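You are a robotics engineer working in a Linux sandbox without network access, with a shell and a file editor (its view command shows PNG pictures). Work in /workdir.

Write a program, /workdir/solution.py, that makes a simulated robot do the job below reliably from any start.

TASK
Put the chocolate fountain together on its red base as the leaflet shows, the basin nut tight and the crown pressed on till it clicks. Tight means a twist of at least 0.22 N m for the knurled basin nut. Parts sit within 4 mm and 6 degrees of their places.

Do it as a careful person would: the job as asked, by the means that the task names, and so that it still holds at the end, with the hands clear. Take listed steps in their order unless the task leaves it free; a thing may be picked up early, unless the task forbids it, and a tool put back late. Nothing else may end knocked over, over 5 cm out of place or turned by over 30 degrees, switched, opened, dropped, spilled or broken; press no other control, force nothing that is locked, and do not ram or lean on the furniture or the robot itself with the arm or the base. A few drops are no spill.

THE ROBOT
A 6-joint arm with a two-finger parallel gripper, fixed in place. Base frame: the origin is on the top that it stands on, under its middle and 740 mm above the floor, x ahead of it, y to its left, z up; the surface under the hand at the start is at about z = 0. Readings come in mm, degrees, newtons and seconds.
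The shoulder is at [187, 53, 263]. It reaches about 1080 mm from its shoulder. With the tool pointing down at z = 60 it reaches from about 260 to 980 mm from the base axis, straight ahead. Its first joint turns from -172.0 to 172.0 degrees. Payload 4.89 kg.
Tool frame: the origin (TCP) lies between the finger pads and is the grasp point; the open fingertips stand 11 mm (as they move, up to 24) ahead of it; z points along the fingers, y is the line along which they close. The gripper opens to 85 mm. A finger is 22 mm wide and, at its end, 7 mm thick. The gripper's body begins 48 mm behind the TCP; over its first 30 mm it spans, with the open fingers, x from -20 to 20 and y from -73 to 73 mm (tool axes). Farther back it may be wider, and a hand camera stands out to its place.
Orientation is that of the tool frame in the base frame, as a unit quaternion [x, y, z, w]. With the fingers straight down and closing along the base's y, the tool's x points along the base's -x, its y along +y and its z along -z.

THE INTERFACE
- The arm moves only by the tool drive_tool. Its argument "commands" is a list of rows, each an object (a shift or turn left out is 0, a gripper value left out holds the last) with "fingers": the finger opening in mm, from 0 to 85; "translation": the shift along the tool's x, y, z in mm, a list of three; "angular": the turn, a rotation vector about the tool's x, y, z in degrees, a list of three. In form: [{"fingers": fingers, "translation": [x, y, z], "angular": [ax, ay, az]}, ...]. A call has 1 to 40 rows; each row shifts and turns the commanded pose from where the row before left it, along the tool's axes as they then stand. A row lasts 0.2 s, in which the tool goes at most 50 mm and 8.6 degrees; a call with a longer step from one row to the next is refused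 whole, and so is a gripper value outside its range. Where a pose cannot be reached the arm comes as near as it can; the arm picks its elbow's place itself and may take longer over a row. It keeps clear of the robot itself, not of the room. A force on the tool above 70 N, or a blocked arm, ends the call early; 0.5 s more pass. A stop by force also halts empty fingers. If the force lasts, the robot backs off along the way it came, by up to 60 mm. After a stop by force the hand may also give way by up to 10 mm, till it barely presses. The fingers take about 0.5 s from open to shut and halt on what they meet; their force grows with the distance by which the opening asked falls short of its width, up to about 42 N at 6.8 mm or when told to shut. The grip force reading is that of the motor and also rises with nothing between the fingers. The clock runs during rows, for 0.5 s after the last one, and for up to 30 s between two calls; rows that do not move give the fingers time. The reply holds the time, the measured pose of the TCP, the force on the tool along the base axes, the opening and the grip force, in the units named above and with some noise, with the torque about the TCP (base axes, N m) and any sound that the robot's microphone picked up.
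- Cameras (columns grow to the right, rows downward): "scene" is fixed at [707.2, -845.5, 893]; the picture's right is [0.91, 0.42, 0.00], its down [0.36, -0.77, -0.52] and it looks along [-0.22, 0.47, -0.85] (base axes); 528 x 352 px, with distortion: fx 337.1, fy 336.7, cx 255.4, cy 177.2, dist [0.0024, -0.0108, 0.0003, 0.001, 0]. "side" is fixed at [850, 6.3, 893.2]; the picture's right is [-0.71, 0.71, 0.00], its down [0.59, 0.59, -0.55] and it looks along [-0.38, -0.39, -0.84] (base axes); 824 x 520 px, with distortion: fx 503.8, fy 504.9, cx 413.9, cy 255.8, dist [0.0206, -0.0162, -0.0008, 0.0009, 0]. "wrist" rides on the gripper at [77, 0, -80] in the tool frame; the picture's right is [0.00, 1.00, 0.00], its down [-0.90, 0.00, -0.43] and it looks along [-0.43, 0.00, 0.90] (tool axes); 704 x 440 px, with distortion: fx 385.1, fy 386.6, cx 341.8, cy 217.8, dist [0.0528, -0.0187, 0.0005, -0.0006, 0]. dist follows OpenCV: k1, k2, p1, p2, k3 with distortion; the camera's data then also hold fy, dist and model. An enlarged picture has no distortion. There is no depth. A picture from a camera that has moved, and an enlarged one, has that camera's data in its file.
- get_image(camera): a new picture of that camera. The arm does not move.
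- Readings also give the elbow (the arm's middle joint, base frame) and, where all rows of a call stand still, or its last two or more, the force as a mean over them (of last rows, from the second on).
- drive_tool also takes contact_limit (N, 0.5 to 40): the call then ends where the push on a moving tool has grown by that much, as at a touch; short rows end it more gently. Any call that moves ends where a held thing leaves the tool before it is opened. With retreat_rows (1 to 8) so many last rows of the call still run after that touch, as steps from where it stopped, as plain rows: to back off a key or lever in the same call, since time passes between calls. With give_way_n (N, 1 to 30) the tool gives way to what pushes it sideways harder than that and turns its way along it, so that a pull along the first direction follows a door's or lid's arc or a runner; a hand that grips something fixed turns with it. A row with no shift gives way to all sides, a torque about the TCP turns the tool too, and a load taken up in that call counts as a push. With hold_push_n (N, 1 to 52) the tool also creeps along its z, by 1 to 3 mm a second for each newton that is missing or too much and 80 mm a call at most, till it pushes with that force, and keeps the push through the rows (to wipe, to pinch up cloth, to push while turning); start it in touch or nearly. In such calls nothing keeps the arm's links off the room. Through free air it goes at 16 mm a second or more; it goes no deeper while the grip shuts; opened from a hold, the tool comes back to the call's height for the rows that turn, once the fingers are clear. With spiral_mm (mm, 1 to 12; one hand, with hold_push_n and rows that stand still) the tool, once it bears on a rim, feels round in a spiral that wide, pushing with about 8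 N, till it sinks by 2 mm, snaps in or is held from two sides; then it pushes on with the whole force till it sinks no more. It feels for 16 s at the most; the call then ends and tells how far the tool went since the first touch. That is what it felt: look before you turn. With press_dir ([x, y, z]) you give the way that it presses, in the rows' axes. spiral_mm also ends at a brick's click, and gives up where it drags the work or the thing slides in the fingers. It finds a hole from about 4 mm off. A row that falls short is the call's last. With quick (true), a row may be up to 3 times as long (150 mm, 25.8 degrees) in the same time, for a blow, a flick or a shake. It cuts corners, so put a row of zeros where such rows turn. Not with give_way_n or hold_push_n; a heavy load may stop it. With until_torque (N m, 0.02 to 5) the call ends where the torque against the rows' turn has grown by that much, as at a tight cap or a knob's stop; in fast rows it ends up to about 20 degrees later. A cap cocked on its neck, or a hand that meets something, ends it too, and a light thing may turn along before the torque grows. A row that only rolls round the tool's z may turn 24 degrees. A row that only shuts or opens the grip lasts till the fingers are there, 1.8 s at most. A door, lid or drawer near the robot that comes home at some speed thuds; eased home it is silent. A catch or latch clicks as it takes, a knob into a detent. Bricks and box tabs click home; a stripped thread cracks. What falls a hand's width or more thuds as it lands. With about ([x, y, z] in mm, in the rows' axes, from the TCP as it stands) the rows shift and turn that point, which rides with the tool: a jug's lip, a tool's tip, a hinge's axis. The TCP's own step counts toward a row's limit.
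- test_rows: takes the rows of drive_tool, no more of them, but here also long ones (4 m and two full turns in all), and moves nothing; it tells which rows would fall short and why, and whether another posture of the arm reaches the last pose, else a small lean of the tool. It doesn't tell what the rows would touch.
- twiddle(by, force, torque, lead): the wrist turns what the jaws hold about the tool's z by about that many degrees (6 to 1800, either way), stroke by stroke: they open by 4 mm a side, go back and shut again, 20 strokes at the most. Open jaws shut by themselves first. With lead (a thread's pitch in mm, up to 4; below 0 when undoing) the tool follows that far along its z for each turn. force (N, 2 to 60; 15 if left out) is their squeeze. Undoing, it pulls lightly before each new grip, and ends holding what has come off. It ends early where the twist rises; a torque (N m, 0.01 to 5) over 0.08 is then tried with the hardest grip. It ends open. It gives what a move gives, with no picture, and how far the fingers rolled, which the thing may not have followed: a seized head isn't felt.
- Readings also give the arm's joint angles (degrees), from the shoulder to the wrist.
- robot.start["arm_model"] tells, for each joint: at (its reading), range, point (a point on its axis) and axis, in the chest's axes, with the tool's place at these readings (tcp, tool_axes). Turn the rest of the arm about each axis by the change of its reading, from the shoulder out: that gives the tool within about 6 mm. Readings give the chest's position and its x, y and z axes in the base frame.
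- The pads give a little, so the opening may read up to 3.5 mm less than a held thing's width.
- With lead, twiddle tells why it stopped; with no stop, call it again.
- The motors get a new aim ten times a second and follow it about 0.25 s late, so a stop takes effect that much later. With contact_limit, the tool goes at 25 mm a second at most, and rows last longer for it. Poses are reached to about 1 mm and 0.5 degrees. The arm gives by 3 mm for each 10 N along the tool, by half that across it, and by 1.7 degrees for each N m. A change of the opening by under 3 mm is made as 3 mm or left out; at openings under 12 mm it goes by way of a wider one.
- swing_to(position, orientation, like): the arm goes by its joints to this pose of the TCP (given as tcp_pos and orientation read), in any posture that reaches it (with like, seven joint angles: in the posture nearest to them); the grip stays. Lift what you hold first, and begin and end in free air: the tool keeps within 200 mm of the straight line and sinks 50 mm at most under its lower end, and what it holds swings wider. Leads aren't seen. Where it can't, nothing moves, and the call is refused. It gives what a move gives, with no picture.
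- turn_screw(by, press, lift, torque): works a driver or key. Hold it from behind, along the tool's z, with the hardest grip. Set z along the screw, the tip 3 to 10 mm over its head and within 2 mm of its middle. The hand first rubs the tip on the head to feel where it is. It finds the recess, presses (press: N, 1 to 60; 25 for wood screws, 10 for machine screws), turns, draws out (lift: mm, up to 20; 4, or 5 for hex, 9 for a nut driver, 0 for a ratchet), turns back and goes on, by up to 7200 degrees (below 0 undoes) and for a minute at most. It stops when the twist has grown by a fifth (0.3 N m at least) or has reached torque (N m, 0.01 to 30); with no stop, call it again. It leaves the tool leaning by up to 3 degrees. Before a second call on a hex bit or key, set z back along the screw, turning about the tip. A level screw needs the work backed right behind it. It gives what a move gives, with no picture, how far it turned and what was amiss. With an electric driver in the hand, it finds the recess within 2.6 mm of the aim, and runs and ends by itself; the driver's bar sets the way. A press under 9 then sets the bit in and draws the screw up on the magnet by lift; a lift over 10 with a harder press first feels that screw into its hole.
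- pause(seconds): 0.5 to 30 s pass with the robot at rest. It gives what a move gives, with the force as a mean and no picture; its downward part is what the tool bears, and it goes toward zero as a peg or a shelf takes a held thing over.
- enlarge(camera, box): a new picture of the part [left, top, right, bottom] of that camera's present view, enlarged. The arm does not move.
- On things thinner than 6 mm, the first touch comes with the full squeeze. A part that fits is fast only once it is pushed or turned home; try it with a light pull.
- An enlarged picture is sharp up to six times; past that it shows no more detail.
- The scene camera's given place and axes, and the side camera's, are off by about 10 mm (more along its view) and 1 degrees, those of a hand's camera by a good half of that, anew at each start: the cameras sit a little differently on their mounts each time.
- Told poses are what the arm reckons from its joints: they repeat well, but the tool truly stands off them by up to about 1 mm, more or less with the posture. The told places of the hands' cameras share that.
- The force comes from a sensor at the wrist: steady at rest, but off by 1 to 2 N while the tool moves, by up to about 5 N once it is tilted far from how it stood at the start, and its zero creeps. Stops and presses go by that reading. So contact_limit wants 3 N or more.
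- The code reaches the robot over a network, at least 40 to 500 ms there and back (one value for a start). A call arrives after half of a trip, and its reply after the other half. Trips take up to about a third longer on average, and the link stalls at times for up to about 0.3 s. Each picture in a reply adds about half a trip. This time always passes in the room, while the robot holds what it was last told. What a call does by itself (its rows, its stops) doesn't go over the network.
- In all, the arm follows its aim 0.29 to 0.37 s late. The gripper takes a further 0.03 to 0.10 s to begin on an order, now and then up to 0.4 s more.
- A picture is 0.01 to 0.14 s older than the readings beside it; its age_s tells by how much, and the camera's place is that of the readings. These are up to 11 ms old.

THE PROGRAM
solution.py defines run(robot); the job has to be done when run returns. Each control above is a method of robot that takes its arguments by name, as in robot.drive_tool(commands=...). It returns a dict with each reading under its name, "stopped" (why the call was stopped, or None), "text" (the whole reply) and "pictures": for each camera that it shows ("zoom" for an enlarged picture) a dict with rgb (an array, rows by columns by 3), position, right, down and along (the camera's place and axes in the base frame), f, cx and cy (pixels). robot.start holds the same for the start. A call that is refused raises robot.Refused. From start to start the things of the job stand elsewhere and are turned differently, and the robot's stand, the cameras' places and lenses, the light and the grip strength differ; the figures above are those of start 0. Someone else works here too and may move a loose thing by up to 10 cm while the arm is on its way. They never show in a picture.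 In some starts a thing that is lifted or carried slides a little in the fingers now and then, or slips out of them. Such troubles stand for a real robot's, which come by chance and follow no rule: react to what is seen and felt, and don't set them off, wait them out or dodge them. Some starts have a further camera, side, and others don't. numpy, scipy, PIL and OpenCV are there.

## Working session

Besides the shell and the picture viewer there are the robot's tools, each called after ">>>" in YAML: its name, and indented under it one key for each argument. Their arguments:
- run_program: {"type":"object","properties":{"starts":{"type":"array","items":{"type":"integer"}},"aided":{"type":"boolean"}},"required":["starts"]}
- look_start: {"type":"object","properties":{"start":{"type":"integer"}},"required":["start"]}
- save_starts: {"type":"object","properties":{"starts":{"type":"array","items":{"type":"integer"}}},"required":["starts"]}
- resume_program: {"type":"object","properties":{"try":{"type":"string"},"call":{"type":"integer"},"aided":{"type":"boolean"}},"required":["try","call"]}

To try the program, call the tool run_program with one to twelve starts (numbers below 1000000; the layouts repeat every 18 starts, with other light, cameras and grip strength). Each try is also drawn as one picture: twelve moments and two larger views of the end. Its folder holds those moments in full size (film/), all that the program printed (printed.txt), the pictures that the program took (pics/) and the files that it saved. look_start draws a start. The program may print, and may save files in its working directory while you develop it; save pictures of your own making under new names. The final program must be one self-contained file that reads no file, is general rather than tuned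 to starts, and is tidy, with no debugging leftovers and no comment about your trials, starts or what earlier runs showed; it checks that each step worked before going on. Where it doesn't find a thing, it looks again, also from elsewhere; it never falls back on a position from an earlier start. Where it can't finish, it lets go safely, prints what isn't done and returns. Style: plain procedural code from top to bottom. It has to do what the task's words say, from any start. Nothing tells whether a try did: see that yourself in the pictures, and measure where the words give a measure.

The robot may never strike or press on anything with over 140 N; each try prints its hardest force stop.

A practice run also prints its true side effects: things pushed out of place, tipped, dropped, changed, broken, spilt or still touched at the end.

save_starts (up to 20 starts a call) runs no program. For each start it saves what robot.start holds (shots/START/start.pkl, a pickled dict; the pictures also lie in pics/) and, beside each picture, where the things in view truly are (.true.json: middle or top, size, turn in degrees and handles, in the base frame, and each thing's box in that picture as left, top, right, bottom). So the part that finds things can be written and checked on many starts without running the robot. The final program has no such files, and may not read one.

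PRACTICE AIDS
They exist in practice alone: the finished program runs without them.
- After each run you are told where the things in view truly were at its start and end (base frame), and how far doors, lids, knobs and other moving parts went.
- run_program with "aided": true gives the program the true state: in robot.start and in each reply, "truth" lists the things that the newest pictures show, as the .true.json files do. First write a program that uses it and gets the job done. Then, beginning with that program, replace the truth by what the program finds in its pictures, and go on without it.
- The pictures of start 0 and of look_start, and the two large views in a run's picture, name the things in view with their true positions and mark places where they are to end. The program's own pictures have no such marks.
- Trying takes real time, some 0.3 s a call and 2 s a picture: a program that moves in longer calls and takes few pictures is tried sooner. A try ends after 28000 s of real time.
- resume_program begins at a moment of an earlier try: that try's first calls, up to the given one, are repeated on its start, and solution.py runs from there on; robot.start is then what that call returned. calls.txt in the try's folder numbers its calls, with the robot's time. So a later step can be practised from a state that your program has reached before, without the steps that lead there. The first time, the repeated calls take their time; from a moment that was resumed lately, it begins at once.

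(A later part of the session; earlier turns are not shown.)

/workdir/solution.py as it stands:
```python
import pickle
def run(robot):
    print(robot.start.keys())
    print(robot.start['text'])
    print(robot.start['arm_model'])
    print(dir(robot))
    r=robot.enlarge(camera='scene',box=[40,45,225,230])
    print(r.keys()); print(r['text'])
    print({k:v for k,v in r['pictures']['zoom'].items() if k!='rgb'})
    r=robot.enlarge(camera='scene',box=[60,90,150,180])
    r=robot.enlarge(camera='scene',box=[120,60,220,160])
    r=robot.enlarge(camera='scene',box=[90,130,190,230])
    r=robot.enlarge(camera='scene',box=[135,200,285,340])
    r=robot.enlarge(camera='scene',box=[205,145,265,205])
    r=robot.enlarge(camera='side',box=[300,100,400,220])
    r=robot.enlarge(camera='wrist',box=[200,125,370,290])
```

View /workdir/pics/a.png

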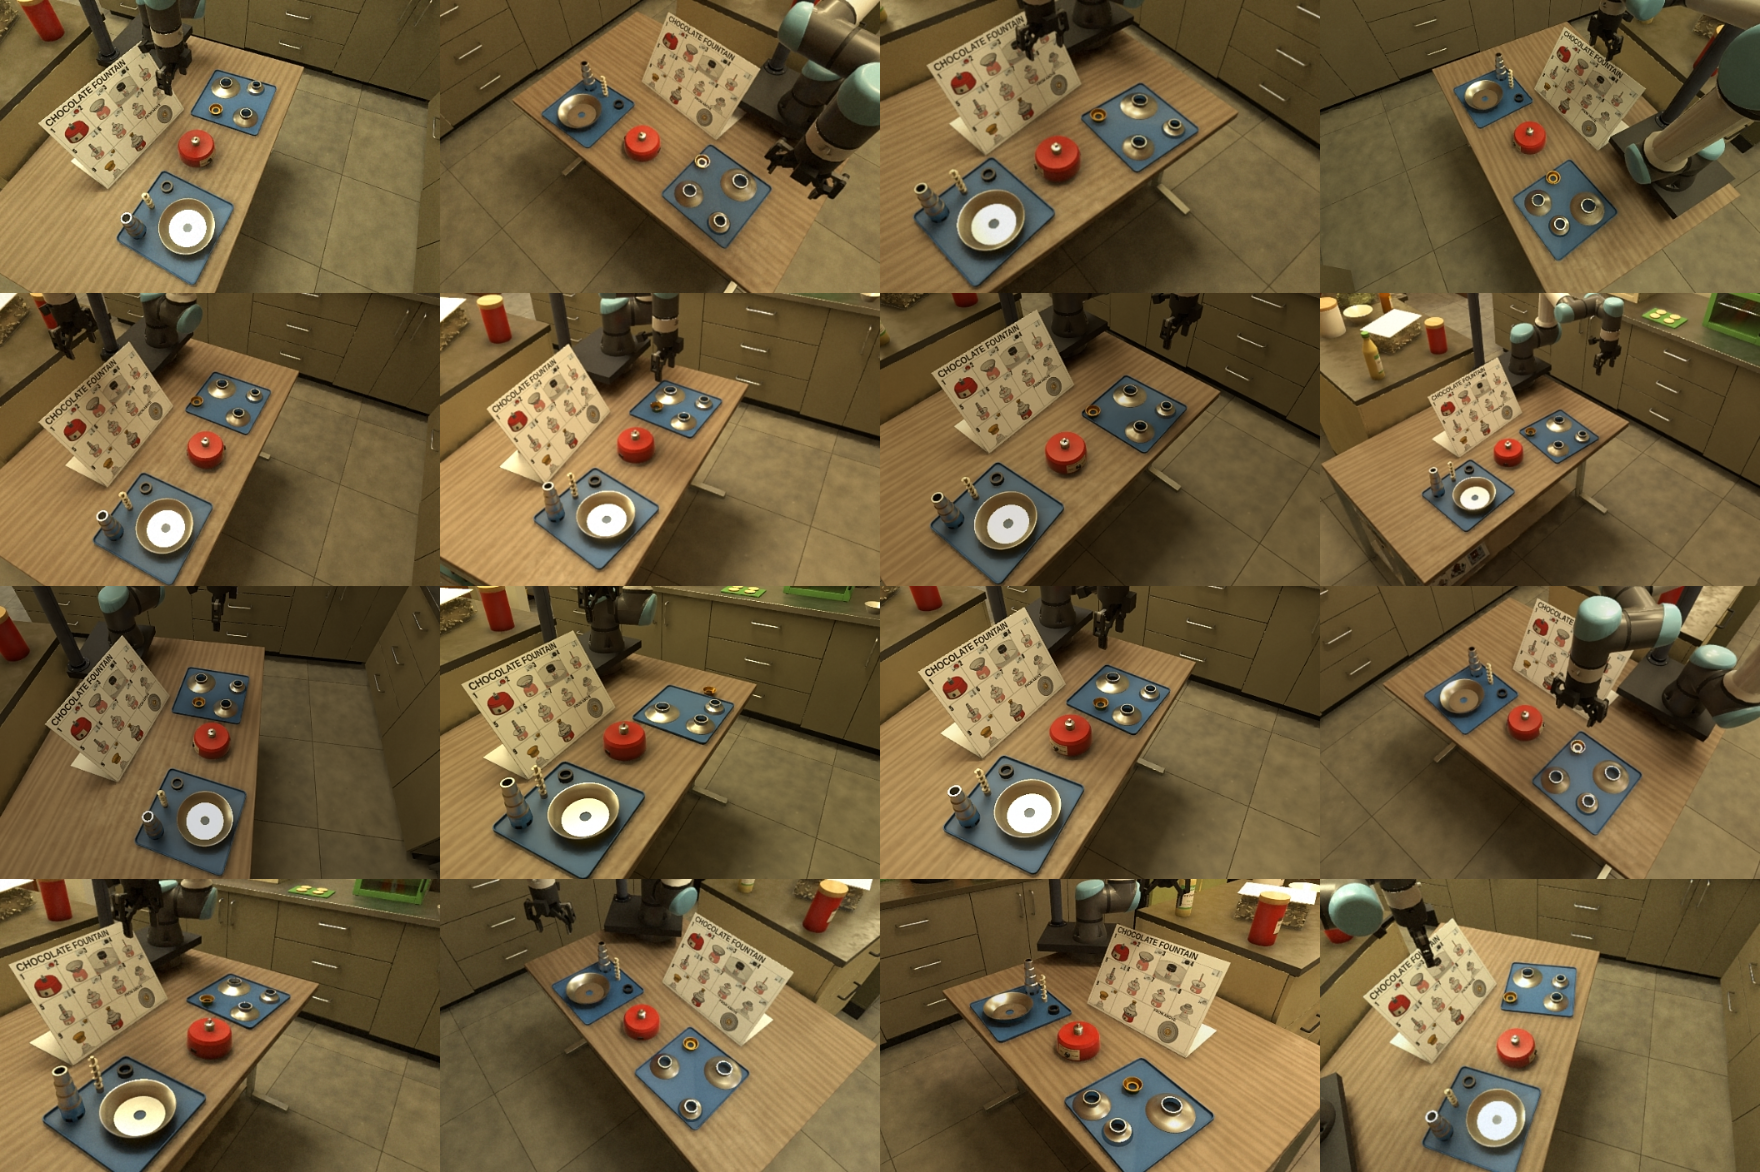

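```bash
mkdir -p /workdir/dev; cd /workdir; cat > dev/lib0.py <<'E'
import numpy as np, cv2, pickle, time
from scipy.spatial.transform import Rotation as Rot
S={}
def note(r):
    if 'tcp_pos' in r:
        S['p']=np.array(r['tcp_pos'],float); S['R']=Rot.from_quat(r['orientation']).as_matrix(); S['r']=r
    if 'truth' in r:
        tr=r['truth']
        for t in (tr['things'] if isinstance(tr,dict) else tr): S.setdefault('T',{})[t['name']]=t
    return r
def down(yaw,pitch=0,roll=0):
    return Rot.from_euler('z',yaw,degrees=True).as_matrix()@np.diag([-1.,1,-1])@Rot.from_euler('YX',[pitch,roll],degrees=True).as_matrix()
def rows_to(p,R,p0,R0,step=45,turn=8,fingers=None):
    rv=Rot.from_matrix(R0.T@R).as_rotvec()
    n=max(1,int(np.ceil(max(np.linalg.norm(p-p0)/step,np.degrees(np.linalg.norm(rv))/turn))))
    rows=[]
    for i in range(n):
        Ri=R0@Rot.from_rotvec(rv*i/n).as_matrix()
        row={'translation':(Ri.T@(p-p0)/n).tolist(),'angular':np.degrees(rv/n).tolist()}
        if fingers is not None: row['fingers']=fingers
        rows.append(row)
    return rows
def brief(r,tag=''):
    print(tag,'t',r['time_s'],'p',r['tcp_pos'],'F',r['contact_force'],'M',r['ft_torque'],'gap',r['finger_gap'],r['finger_force'],'stop',r['stopped'],[k for k in r if k not in ('stopped','text','time_s','tcp_pos','orientation','contact_force','ft_torque','finger_gap','finger_force','joint angles','elbow','chest position','chest axes','truth','pictures')])
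def go(p,R=None,step=45,turn=8,fingers=None,still=0,**kw):
    R=S['R'] if R is None else R
    rows=rows_to(np.array(p,float),R,S['p'],S['R'],step,turn,fingers)+[{}]*still
    for i in range(0,len(rows),40):
        r=note(S['robot'].drive_tool(commands=rows[i:i+40],**kw))
        if r['stopped']: break
    return r
def grip(w,n=1):
    return note(S['robot'].drive_tool(commands=[{'fingers':w}]+[{}]*n))
def T(n):
    return [t for k,t in S['T'].items() if n in k and 'tray' not in k and (n!='basin' or 'nut' not in k)][0]
def C(n): return np.array(T(n)['centre'])
def cam_at(target,dist,yaw,pitch=0):
    R=down(yaw,pitch)
    return np.array(target)-R@(np.array([77,0,-80])+dist*np.array([-.429,0,.903])),R
def shot(tag,box=None,cam='wrist'):
    r=S['robot'].enlarge(camera=cam,box=box) if box else S['robot'].get_image(camera=cam)
    note(r)
    pic=list(r['pictures'].values())[0]
    pickle.dump(dict(pic=pic,p=S['p'],R=S['R'],gap=S['r']['finger_gap'],truth=S.get('T')),open(f'{tag}.pkl','wb'))
    cv2.imwrite(f'{tag}.png',pic['rgb'][:,:,::-1])
    return r
def begin(robot):
    S['robot']=robot; note(robot.start)
E
cat dev/lib0.py - > solution.py <<'E'
def run(robot):
    begin(robot)
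    print(robot.start['truth'][0] if isinstance(robot.start['truth'],list) else robot.start['truth'].keys())
    t=time.time()
    r=go(S['p']+[0,0,20]); print(r['text'],list(r['pictures']),time.time()-t); brief(r)
    r=shot('f0'); print(r['text'],time.time()-t)
    for name,z,d,yaws in [('base',70,230,[-60,30,-150]),('basin',20,280,[-60,30]),('nut',15,220,[-60,-150]),('auger',60,250,[-60,-150]),('tower',70,260,[-60,-150]),('large',20,220,[-20,70]),('medium',20,220,[-20]),('small',20,220,[-20]),('crown',15,200,[-20,-110])]:
        for yaw in yaws:
            c=C(name); c[2]=z
            p,R=cam_at(c,d+(40 if name in('nut',) else 0),yaw)
            go([S['p'][0],S['p'][1],max(S['p'][2],230)])
            go([p[0],p[1],230],R)
            r=go(p,R); brief(r,name); print(np.round(p,1),r['joint angles'])
            shot(f'{name}_{yaw}')
            h={'base':130,'basin':130,'nut':37,'auger':70,'tower':90,'large':120,'medium':100,'small':80,'crown':60}[name]
            shot(f'{name}_{yaw}_z',[342-h*1.6,218-h,342+h*1.6,218+h])
    print(time.time()-t)
E
```

```text
(no output)
```

>>> run_program:
  starts: [0]
  aided: true

```text
start 0: the program ran to its end; ended at 120 s after 87 calls; force stops 0; side effects: none; picture: runs/003_start0/film.png
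truly, at the start (base frame, mm): fountain base middle [423.0, -399.0, 48.0], turned 68.0 degrees; fountain basin middle [518.0, -663.0, 22.0], turned 86.0 degrees; fountain auger middle [381.0, -648.0, 59.0], turned 86.0 degrees; fountain tower middle [381.0, -734.0, 72.0], turned 86.0 degrees; large fountain tier middle [398.0, -67.0, 19.0], turned 91.0 degrees; medium fountain tier middle [530.0, -184.0, 19.0], turned 91.0 degrees; small fountain tier middle [516.0, -27.0, 19.0], turned -79.0 degrees; knurled basin nut middle [394.0, -569.0, 13.0], turned 86.0 degrees; fountain crown middle [413.0, -205.0, 15.0], turned -68.0 degrees; chocolate fountain leaflet middle [156.0, -430.0, 133.0], turned 79.0 degrees; tier draining tray middle [459.0, -121.0, 6.0], turned 91.0 degrees; basin draining tray middle [478.0, -660.0, 7.0], turned 86.0 degrees
truly, at the end (base frame, mm): fountain base middle [423.0, -399.0, 48.0], turned 68.0 degrees; fountain basin middle [518.0, -663.0, 22.0], turned 86.0 degrees; fountain auger middle [381.0, -648.0, 59.0], turned 86.0 degrees; fountain tower middle [381.0, -734.0, 72.0], turned 86.0 degrees; large fountain tier middle [398.0, -67.0, 19.0], turned 91.0 degrees; medium fountain tier middle [530.0, -184.0, 19.0], turned 91.0 degrees; small fountain tier middle [516.0, -27.0, 19.0], turned -79.0 degrees; knurled basin nut middle [394.0, -569.0, 13.0], turned 86.0 degrees; fountain crown middle [413.0, -205.0, 15.0], turned -68.0 degrees; tier draining tray middle [459.0, -121.0, 6.0], turned 91.0 degrees; chocolate fountain leaflet middle [156.0, -430.0, 133.0], turned 79.0 degrees
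 None ["joints allow a turn about the tool's z of"]
[ 376.7 -539.1  169.8] [-72.0, 27.1, 0.0, 98.6, 125.5, 89.9, -12.2]
nut t 49.1 p [424.6, -552.2, 170.2] F [0.2, 0.1, 0.0] M [-0.03, 0.0, 0.04] gap 85.3 0.0 stop None ["joints allow a turn about the tool's z of"]
[ 423.9 -551.7  169.8] [-68.3, 31.0, 0.0, 92.3, 123.5, 89.9, 81.7]
auger t 55.9 p [365.0, -621.5, 205.5] F [0.2, 0.1, 0.1] M [-0.01, -0.01, -0.01] gap 85.3 0.1 stop None ["joints allow a turn about the tool's z of"]
[ 365.9 -621.8  205.8] [-74.9, 32.5, 0.0, 83.9, 116.4, 90.3, -14.8]
auger t 62.6 p [407.2, -633.0, 205.4] F [0.3, -0.1, 0.2] M [0.02, 0.01, 0.02] gap 85.3 0.1 stop None ["joints allow a turn about the tool's z of"]
[ 407.2 -632.9  205.8] [-72.0, 36.2, 0.0, 77.6, 113.7, 89.9, 77.9]
tower t 69.2 p [363.2, -703.8, 224.5] F [0.5, -0.4, 0.3] M [0.04, 0.05, 0.02] gap 85.3 0.1 stop None ["joints allow a turn about the tool's z of"]
[ 363.7 -704.1  224.8] [-76.8, 41.3, 0.0, 65.9, 107.1, 90.0, -16.6]
tower t 75.8 p [410.4, -717.2, 225.1] F [0.0, 0.0, 0.3] M [-0.04, -0.01, 0.01] gap 85.3 0.0 stop None ["joints allow a turn about the tool's z of"]
[ 410.9 -716.7  224.8] [-73.6, 45.9, 0.0, 57.7, 103.9, 90.0, 76.1]
large t 84.2 p [381.8, -61.0, 139.3] F [0.3, -0.3, 0.3] M [0.03, 0.02, 0.01] gap 85.3 0.0 stop None ["joints allow a turn about the tool's z of"]
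[381.7 -61.1 138.7] [-34.9, -6.6, 0.0, 147.4, 140.7, 89.9, -14.6]
large t 91.5 p [392.7, -82.5, 138.7] F [0.2, -0.2, 0.8] M [0.01, -0.01, 0.02] gap 85.3 0.0 stop None ["joints allow a turn about the tool's z of"]
[392.1 -83.3 138.7] [-37.1, -3.9, 0.0, 145.3, 141.2, 89.7, -107.2]
medium t 99.1 p [514.4, -178.4, 138.5] F [-0.1, -0.1, 0.1] M [0.0, -0.05, 0.02] gap 85.3 0.0 stop None ["joints allow a turn about the tool's z of"]
[ 513.7 -178.1  138.7] [-37.4, 14.8, 0.0, 123.7, 138.8, 89.9, -17.4]
small t 104.9 p [499.6, -20.5, 138.4] F [-0.2, 0.1, 0.5] M [-0.02, -0.05, 0.01] gap 85.3 0.1 stop None ["joints allow a turn about the tool's z of"]
[499.7 -21.1 138.7] [-20.4, 9.4, 0.0, 131.0, 140.2, 90.0, -0.9]
crown t 111.1 p [403.8, -202.0, 116.2] F [0.5, 0.0, 0.4] M [-0.02, 0.05, 0.01] gap 85.3 0.0 stop None ["joints allow a turn about the tool's z of"]
[ 404.7 -202.   115.6] [-49.9, 7.9, 0.0, 138.3, 146.1, 90.2, -29.9]
crown t 118.6 p [416.3, -196.2, 115.4] F [0.0, -0.3, -0.1] M [0.04, -0.02, 0.02] gap 85.3 0.1 stop None ["joints allow a turn about the tool's z of"]
[ 416.  -196.7  115.6] [-47.9, 9.0, 0.0, 137.0, 145.8, 90.3, 62.1]
48.06186294555664
```

```bash
cd /workdir; head -30 runs/003_start0/printed.txt | cut -c1-400; ls runs/003_start0 runs/003_start0/pics | head -70 | tr '\n' ' '
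cat > dev/mont.py <<'E'
import sys,cv2,numpy as np,os
out=sys.argv[1]; cols=int(sys.argv[2]); w=int(sys.argv[3]); fs=sys.argv[4:]
ims=[]
for f in fs:
    i=cv2.imread(f); i=cv2.resize(i,(w,int(w*0.625)),interpolation=cv2.INTER_AREA) if abs(i.shape[0]/i.shape[1]-0.64)<0.05 else cv2.resize(i,(w,int(w*i.shape[0]/i.shape[1])),interpolation=cv2.INTER_AREA)
    cv2.putText(i,os.path.basename(f)[:-4],(4,14),0,0.45,(0,255,255),1); ims.append(i)
H=max(i.shape[0] for i in ims); ims=[cv2.copyMakeBorder(i,0,H-i.shape[0],0,0,0) for i in ims]
while len(ims)%cols: ims.append(np.zeros_like(ims[0]))
cv2.imwrite(out,np.vstack([np.hstack(ims[i:i+cols]) for i in range(0,len(ims),cols)]))
E
cd runs/003_start0; python3 ../../dev/mont.py ../../pics/a.png 3 600 base_-60.png base_-60_z.png basin_-60_z.png nut_-60_z.png auger_-60_z.png tower_-60_z.png large_-20_z.png small_-20_z.png crown_-20_z.png
```

```text
{'name': 'fountain base', 'centre': [423.0, -399.0, 48.0], 'size': [136.0, 136.0, 95.0], 'yaw': 68.0, 'tilt': 0, 'foot_top_z': [0.0, 95.0]}
time_s: 1.0
tcp_pos: [347.7, -345.7, 299.7]
orientation: [0.001, 1.0, -0.002, 0.0]
contact_force: [0.4, 0.0, -0.6]
ft_torque: [0.0, 0.04, -0.01]
finger_gap: 85.3
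finger_force: 0.0
joint angles: [-67.5, -4.8, 0.0, 116.4, 111.8, 90.1, -67.4]
elbow: [53.0, 35.0, 687.2]
joints allow a turn about the tool's z of: [240.0, -100.0]
chest position: [0.1, 0.0, 263.0]
chest axes: [[1.0, 0.0, 0.0], [0.0, 1.0, 0.0], [0.0, 0.0, 1.0]] [] 0.2629985809326172
 t 1.0 p [347.7, -345.7, 299.7] F [0.4, 0.0, -0.6] M [0.0, 0.04, -0.01] gap 85.3 0.0 stop None ["joints allow a turn about the tool's z of"]
taken 0.930342435836792
base t 6.5 p [412.6, -380.7, 198.4] F [0.1, -0.2, 0.3] M [0.02, 0.0, 0.02] gap 85.3 0.0 stop None ["joints allow a turn about the tool's z of"]
[ 412.2 -380.2  197.7] [-62.2, 12.3, 0.0, 115.1, 127.1, 90.0, -2.3]
base t 13.1 p [404.1, -409.3, 197.5] F [0.6, 0.1, 0.3] M [-0.02, 0.06, 0.02] gap 85.3 0.2 stop None ["joints allow a turn about the tool's z of"]
[ 404.2 -409.8  197.7] [-64.5, 14.1, 0.0, 112.9, 127.3, 89.9, -94.3]
base t 21.9 p [441.6, -387.4, 197.9] F [0.4, -0.1, 0.4] M [0.01, 0.05, 0.02] gap 85.3 0.1 stop None ["joints allow a turn about the tool's z of"]
[ 441.8 -388.2  197.7] [-59.8, 15.3, 0.0, 111.1, 126.2, 89.8, 90.2]
basin t 28.6 p [496.8, -625.8, 193.5] F [0.2, -0.3, 0.1] M [0.04, 0.01, 0.03] gap 85.3 0.1 stop None ["joints allow a turn about the tool's z of"]
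[ 496.4 -625.7  192.8] [-65.2, 42.1, 0.0, 69.4, 111.8, 89.9, -5.3]
basin t 35.2 p [480.3, -684.5, 192.7] F [0.0, -0.1, 0.6] M [0.01, -0.03, 0.02] gap 85.3 0.0 stop None ["joints allow a turn about the tool's z of"]
[ 480.7 -684.6  192.8] [-68.0, 48.2, 0.0, 58.4, 106.4, 90.1, -97.8]
nut t 42.1 p [376.5, -539.1, 169.5] F [0.0, 0.1, 0.5] M [-0.03, -0.02, 0.0] gap 85.3 0.0 stop None ["joints allow a turn about the tool's z of"]
[ 376.7 -539.1  169.8] [-72.0, 27.1, 0.0, 98.6, 125.5, 89.9, -12.2]
nut t 49.1 p [424.6, -552.2, 170.2] F [0.2, 0.1, 0.0] M [-0.03, 0.0, 0.04] gap 85.3 0.0 stop None ["joints allow a turn about the tool's z of"]
[ 423.9 -551.7  169.8] [-68.3, 31.0, 0.0, 92.3, 123.5, 89.9, 81.7]
auger t 55.9 p [365.0, -621.5, 205.5] F [0.2, 0.1, 0.1] M [-0.01, -0.01, -0.01] gap 85.3 0.1 stop None ["joints allow a turn about the tool's z of"]
runs/003_start0: auger_-150.pkl auger_-150.png auger_-150_z.pkl auger_-150_z.png auger_-60.pkl auger_-60.png auger_-60_z.pkl auger_-60_z.png base_-150.pkl base_-150.png base_-150_z.pkl base_-150_z.png base_-60.pkl base_-60.png base_-60_z.pkl base_-60_z.png base_30.pkl base_30.png base_30_z.pkl base_30_z.png basin_-60.pkl basin_-60.png basin_-60_z.pkl basin_-60_z.png basin_30.pkl basin_30.png basin_30_z.pkl basin_30_z.png calls.txt crown_-110.pkl crown_-110.png crown_-110_z.pkl crown_-110_z.png crown_-20.pkl crown_-20.png crown_-20_z.pkl crown_-20_z.png f0.pkl f0.png film film.png large_-20.pkl large_-20.png large_-20_z.pkl large_-20_z.png large_70.pkl large_70.png large_70_z.pkl large_70_z.png medium_-20.pkl medium_-20.png medium_-20_z.pkl medium_-20_z.png nut_-150.pkl nut_-150.png nut_-150_z.pkl nut_-150_z.png nut_-60.pkl nut_-60.png nut_-60_z.pkl nut_-60_z.png pics printed.txt small_-20.pkl small_-20.png small_-20_z.pkl small_-20_z.png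 solution.py tower_-150.pkl 
```

View /workdir/pics/a.png

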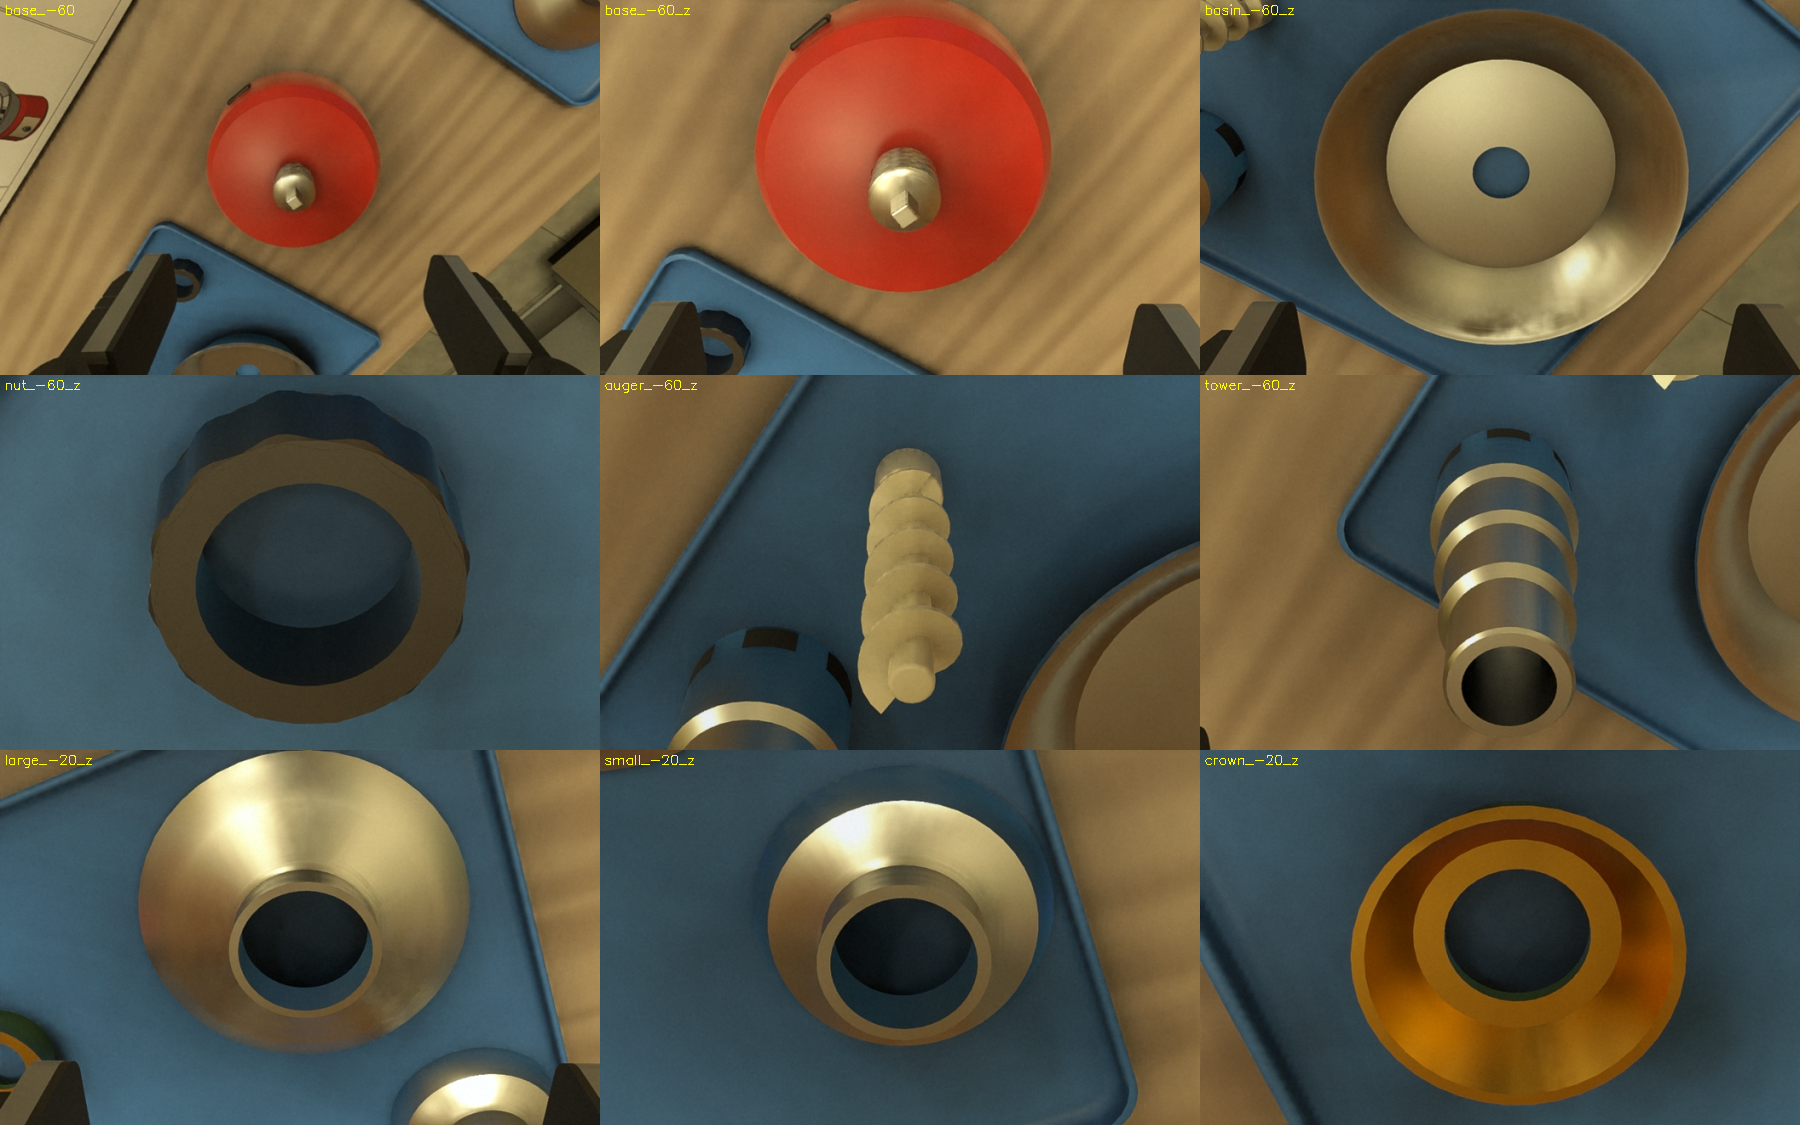

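```bash
cd /workdir; cat >> dev/lib0.py <<'E'
def proj(pic,P):
    d=np.atleast_2d(P)-pic['position']; z=d@pic['along']
    return np.c_[pic['cx']+pic['f']*(d@pic['right'])/z,pic['cy']+pic['f']*(d@pic['down'])/z]
def zoom_on(tag,P,half):
    Rc=S['R']; pos=S['p']+Rc@[77,0,-80]
    pic=dict(position=pos,right=Rc@[0,1,0],down=Rc@[-.903,0,-.429],along=Rc@[-.429,0,.903],f=385,cx=342,cy=218)
    u,v=proj(pic,P)[0]; h=max(37,half*385/np.linalg.norm(P-pos))
    return shot(tag,[max(0,u-h*1.6),max(0,v-h),min(704,u+h*1.6),min(440,v+h)])
E
cat dev/lib0.py - > solution.py <<'E'
def run(robot):
    begin(robot)
    go([520,-150,260],down(-90,-20))
    p,R=cam_at([423,-399,60],300,-105,-45); print(p); r=go(p,R); brief(r)
    shot('lo1'); zoom_on('base',np.array([423,-399,50]),60); zoom_on('stud',np.array([423,-399,80]),20)
    go([520,-150,260],down(-90,-20))
    go([450,-420,260],down(-90,-20))
    r=go([470,-480,170],down(-100,-45)); brief(r)
    shot('lo2')
    for n,h in [('tower',80),('auger',65),('nut',20),('basin',60)]: zoom_on(n,C(n),h)
    go([450,-420,260],down(-90,-20))
    go([450,-420,260],down(-170,0))
    r=go([400,-430,230],down(-190,-30)); brief(r)
    shot('leaf'); 
    for i,b in enumerate([[0,0,352,220],[352,0,704,220],[0,150,352,370],[352,150,704,370],[176,60,528,280]]): shot(f'leaf{i}',b)
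    go([450,-420,260],down(-170,0))
    go([450,-420,260],down(-45,0))
    go([500,-420,260],down(80,0))
    r=go([500,-330,170],down(90,-40)); brief(r)
    shot('lo3')
    for n,h in [('large',45),('medium',40),('small',30),('crown',22)]: zoom_on(n,C(n),h)
E
```

```text
(no output)
```

>>> run_program:
  starts: [0]
  aided: true

```text
start 0: the program ran to its end; ended at 40 s after 31 calls; force stops 0; side effects: none; picture: runs/004_start0/film.png
truly, at the start (base frame, mm): fountain base middle [423.0, -399.0, 48.0], turned 68.0 degrees; fountain basin middle [518.0, -663.0, 22.0], turned 86.0 degrees; fountain auger middle [381.0, -648.0, 59.0], turned 86.0 degrees; fountain tower middle [381.0, -734.0, 72.0], turned 86.0 degrees; large fountain tier middle [398.0, -67.0, 19.0], turned 91.0 degrees; medium fountain tier middle [530.0, -184.0, 19.0], turned 91.0 degrees; small fountain tier middle [516.0, -27.0, 19.0], turned -79.0 degrees; knurled basin nut middle [394.0, -569.0, 13.0], turned 86.0 degrees; fountain crown middle [413.0, -205.0, 15.0], turned -68.0 degrees; chocolate fountain leaflet middle [156.0, -430.0, 133.0], turned 79.0 degrees; tier draining tray middle [459.0, -121.0, 6.0], turned 91.0 degrees; basin draining tray middle [478.0, -660.0, 7.0], turned 86.0 degrees
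truly, at the end (base frame, mm): fountain base middle [423.0, -399.0, 48.0], turned 68.0 degrees; fountain basin middle [518.0, -663.0, 22.0], turned 86.0 degrees; fountain auger middle [381.0, -648.0, 59.0], turned 86.0 degrees; fountain tower middle [381.0, -734.0, 72.0], turned 86.0 degrees; large fountain tier middle [398.0, -67.0, 19.0], turned 91.0 degrees; medium fountain tier middle [530.0, -184.0, 19.0], turned 91.0 degrees; small fountain tier middle [516.0, -27.0, 19.0], turned -79.0 degrees; knurled basin nut middle [394.0, -569.0, 13.0], turned 86.0 degrees; fountain crown middle [413.0, -205.0, 15.0], turned -68.0 degrees; tier draining tray middle [459.0, -121.0, 6.0], turned 91.0 degrees; chocolate fountain leaflet middle [156.0, -430.0, 133.0], turned 79.0 degrees; basin draining tray middle [478.0, -660.0, 7.0], turned 86.0 degrees
[ 467.39888148 -233.30111852  158.42926394]
 t 4.9 p [466.8, -232.4, 158.0] F [1.8, -0.3, 0.9] M [0.11, 0.15, -0.24] gap 85.3 0.0 stop None ["joints allow a turn about the tool's z of"]
 t 12.7 p [470.2, -480.1, 170.3] F [1.2, -0.3, 0.0] M [0.01, 0.09, -0.17] gap 85.3 0.0 stop None ["joints allow a turn about the tool's z of"]
 t 22.0 p [400.2, -430.5, 230.2] F [1.0, -0.7, 1.5] M [0.1, 0.04, -0.03] gap 85.3 0.0 stop None ["joints allow a turn about the tool's z of"]
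 t 37.5 p [499.6, -329.8, 169.8] F [-1.7, -1.0, 0.7] M [0.05, -0.15, -0.09] gap 85.3 0.1 stop None ["joints allow a turn about the tool's z of"]
```

```bash
cd /workdir/runs/004_start0; python3 ../../dev/mont.py ../../pics/a.png 3 600 base.png stud.png tower.png auger.png nut.png basin.png large.png small.png crown.png;  python3 ../../dev/mont.py ../../pics/b.png 2 704 leaf0.png leaf1.png leaf2.png leaf3.png
```

```text
(no output)
```

View /workdir/pics/a.png

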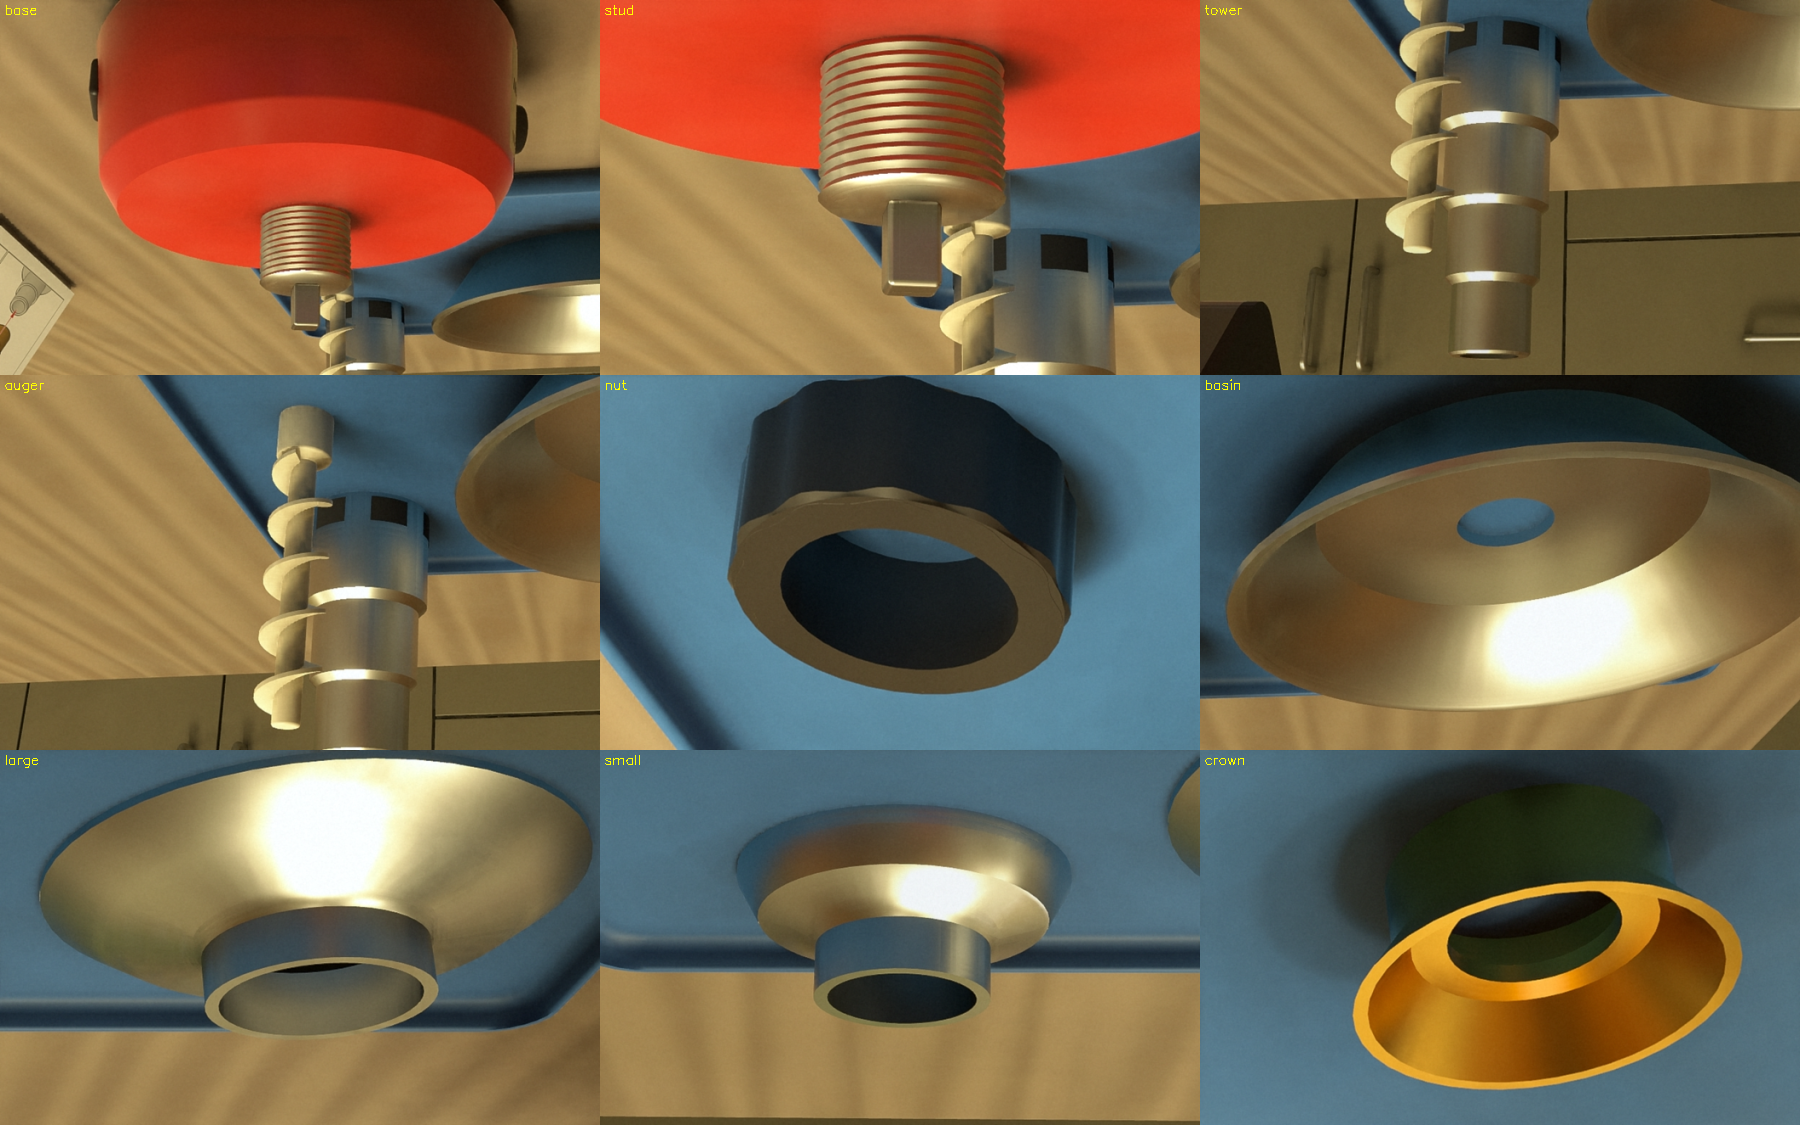

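View /workdir/pics/b.png

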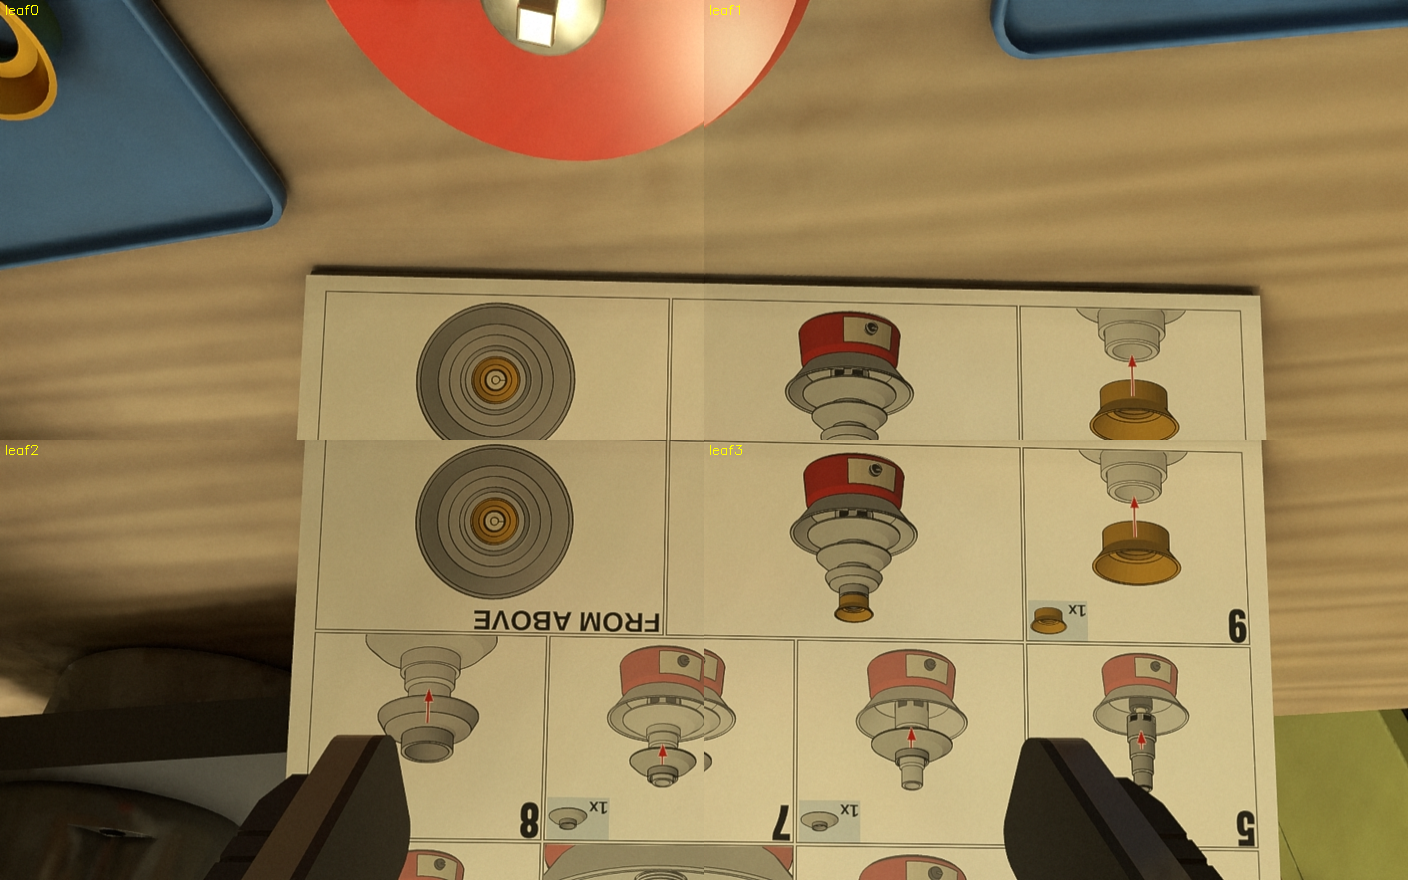

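```bash
cd /workdir; cat > dev/geo.py <<'E'
import numpy as np, cv2, pickle, glob
from scipy.spatial.transform import Rotation as Rot
from scipy.optimize import least_squares
from scipy.ndimage import map_coordinates
def load(f):
    d=pickle.load(open(f,'rb')); return d['pic']
def cam(pic,cal):
    R=np.c_[pic['right'],pic['down'],pic['along']]; u,_,v=np.linalg.svd(R); R=u@v
    return pic['position']+R@cal[:3], R@Rot.from_rotvec(np.radians(cal[3:6])).as_matrix()
def project(pic,P,cal):
    o,R=cam(pic,cal); d=(P-o)@R; x=d[...,0]/d[...,2]; y=d[...,1]/d[...,2]
    if 'dist' in pic:
        k1,k2,p1,p2,k3=pic['dist']; r2=x*x+y*y; s=1+k1*r2+k2*r2*r2
        x,y=x*s+2*p1*x*y+p2*(r2+2*x*x),y*s+p1*(r2+2*y*y)+2*p2*x*y
    return np.stack([pic['cx']+pic['f']*x,pic['cy']+pic.get('fy',pic['f'])*y],-1)
def ring(c,r,z,a): return np.stack([c[0]+r*np.cos(a),c[1]+r*np.sin(a),z+0*a],-1)
def edges(pic,c,r,z,cal,w,n=90):
    a=np.linspace(0,2*np.pi,n,endpoint=False)
    uv=project(pic,ring(c,r,z,a),cal); t=project(pic,ring(c,r,z,a+.01),cal)-uv
    t/=np.linalg.norm(t,axis=1)[:,None]; nn=np.c_[t[:,1],-t[:,0]]
    s=np.arange(-w-1,w+1.01,.5); im=pic.setdefault('blur',cv2.GaussianBlur(np.sqrt(pic['rgb'].astype(np.float32)),(0,0),1.0))
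    q=uv[:,None]+s[None,:,None]*nn[:,None]
    prof=np.stack([map_coordinates(im[...,k],[q[...,1],q[...,0]],order=1,cval=np.nan) for k in range(3)],-1)
    g=np.linalg.norm(prof[:,2:]-prof[:,:-2],axis=-1); s=s[1:-1]
    ok=~np.isnan(g).any(1); g=np.nan_to_num(g)
    i=np.argmax(g*np.exp(-.5*(s/w)**2),1); ok&=(i>0)&(i<len(s)-1); i=np.clip(i,1,len(s)-2); k=np.arange(n)
    g0,g1,g2=g[k,i-1],g[k,i],g[k,i+1]; ok&=(g1>.25)&(g1>=g0)&(g1>=g2)
    off=s[i]+.25*(g0-g2)/np.minimum(g0-2*g1+g2,-1e-6)
    return a[ok],(uv+off[:,None]*nn)[ok],nn[ok]
def emap(pic,c,cal,rs,zs):
    im=cv2.GaussianBlur(np.sqrt(pic['rgb'].astype(np.float32)),(0,0),1.0)
    gx=cv2.Sobel(im,cv2.CV_32F,1,0)/8; gy=cv2.Sobel(im,cv2.CV_32F,0,1)/8
    a=np.linspace(0,2*np.pi,72,endpoint=False); E=np.zeros((len(zs),len(rs)))
    for i,z in enumerate(zs):
        P=ring(c,rs[:,None],z+0*rs[:,None],a[None]); uv=project(pic,P,cal).astype(np.float32)
        t=project(pic,ring(c,rs[:,None],z+0*rs[:,None],a[None]+.01),cal)-uv; t/=np.linalg.norm(t,axis=-1,keepdims=True)
        X=cv2.remap(gx,uv[...,0],uv[...,1],1); Y=cv2.remap(gy,uv[...,0],uv[...,1],1)
        g=np.linalg.norm(X*t[...,1:]-Y*t[...,:1],axis=-1); E[i]=(g/(g+.3)).mean(1)
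    return E
E
cat > dev/g1.py <<'E'
from geo import *
from scipy.ndimage import maximum_filter
D='/workdir/runs/003_start0/'
C=dict(base=(423,-399),basin=(518,-663),nut=(394,-569),large=(398,-67),medium=(530,-184),small=(516,-27),crown=(413,-205),tower=(381,-734),auger=(381,-648))
C={k:np.array(v,float) for k,v in C.items()}
circ=[['base',57,58],['basin',85,39],['nut',14,21],['crown',26,25],['large',62,4]]
cal=np.zeros(6)
pics={k:[load(f) for f in glob.glob(D+k+'_*_z.pkl')] for k in C}
for w in [25,18,12,8,5,3,2]:
    obs=[(j,p)+edges(p,C[k],r,z,cal,w) for j,(k,r,z) in enumerate(circ) for p in pics[k]]
    def res(x):
        out=[]
        for j,p,a,uv,nn in obs:
            k=circ[j][0]; q=x[6+4*j:10+4*j]
            out.append(((project(p,ring(q[:2],q[2],q[3],a),x[:6])-uv)*nn).sum(1))
        out.append((x[6:]-x00[6:])*np.tile([5,5,1,1],len(circ))*np.r_[[1,1,.2,.2],[1,1,3,8]*(len(circ)-1)])
        return np.concatenate(out)
    x0=np.r_[cal,np.concatenate([np.r_[C[k],r,z] for k,r,z in circ])]
    if w==25: x00=x0.copy()
    s=least_squares(res,x0,loss='cauchy',f_scale=w/4); x=s.x; cal=x[:6]
    for j in range(len(circ)): C[circ[j][0]]=x[6+4*j:8+4*j]; circ[j][1:]=x[8+4*j:10+4*j]
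    print(w,np.round(cal,2),np.median(abs(s.fun)),np.round(x[6:],1))
pickle.dump((cal,C),open('cal0.pkl','wb'))
E
cd dev; python3 g1.py
```

```text
25 [-2.73 -0.24  2.56  0.03  0.1  -0.38] 0.7149600964992137 [ 422.9 -400.5   58.9   58.9  517.6 -664.1   85.7   39.   393.8 -570.2
   14.4   21.   412.8 -205.5   25.9   24.6  398.1  -68.1   62.6    4.9]
18 [-4.46 -0.11  3.62  0.05  0.47 -0.28] 0.26568165104169894 [ 423.  -400.4   58.5   59.3  517.7 -664.    85.4   39.   393.7 -570.2
   14.5   21.1  412.7 -205.8   26.1   24.6  398.1  -68.2   62.2    5.3]
12 [-4.62  0.28  3.96  0.13  0.51 -0.32] 0.23944570847701085 [ 423.  -400.3   58.2   59.5  517.7 -664.    85.2   38.9  393.7 -570.2
   14.5   21.1  412.7 -205.9   26.1   24.9  398.1  -68.2   62.     5.5]
8 [-4.59  0.4   4.07  0.16  0.5  -0.28] 0.22105151612037696 [ 423.1 -400.3   58.1   59.5  517.6 -664.    85.2   38.9  393.7 -570.2
   14.5   21.1  412.7 -205.9   26.    24.9  398.1  -68.2   62.     5.6]
5 [-4.59  0.43  4.1   0.16  0.5  -0.27] 0.21215943494920614 [ 423.1 -400.3   58.1   59.5  517.6 -664.    85.2   38.9  393.7 -570.2
   14.5   21.1  412.7 -205.9   26.    25.   398.1  -68.2   62.     5.7]
3 [-4.59  0.46  4.11  0.17  0.51 -0.25] 0.1882406274796308 [ 423.1 -400.3   58.1   59.5  517.6 -664.    85.2   39.   393.7 -570.2
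   14.5   21.1  412.7 -205.9   26.    25.   398.1  -68.2   62.     5.7]
2 [-4.58  0.46  4.12  0.17  0.5  -0.21] 0.14498145131615095 [ 423.1 -400.3   58.1   59.5  517.7 -664.    85.2   39.   393.7 -570.2
   14.5   21.1  412.7 -205.9   26.    25.   398.1  -68.2   62.     5.7]
```

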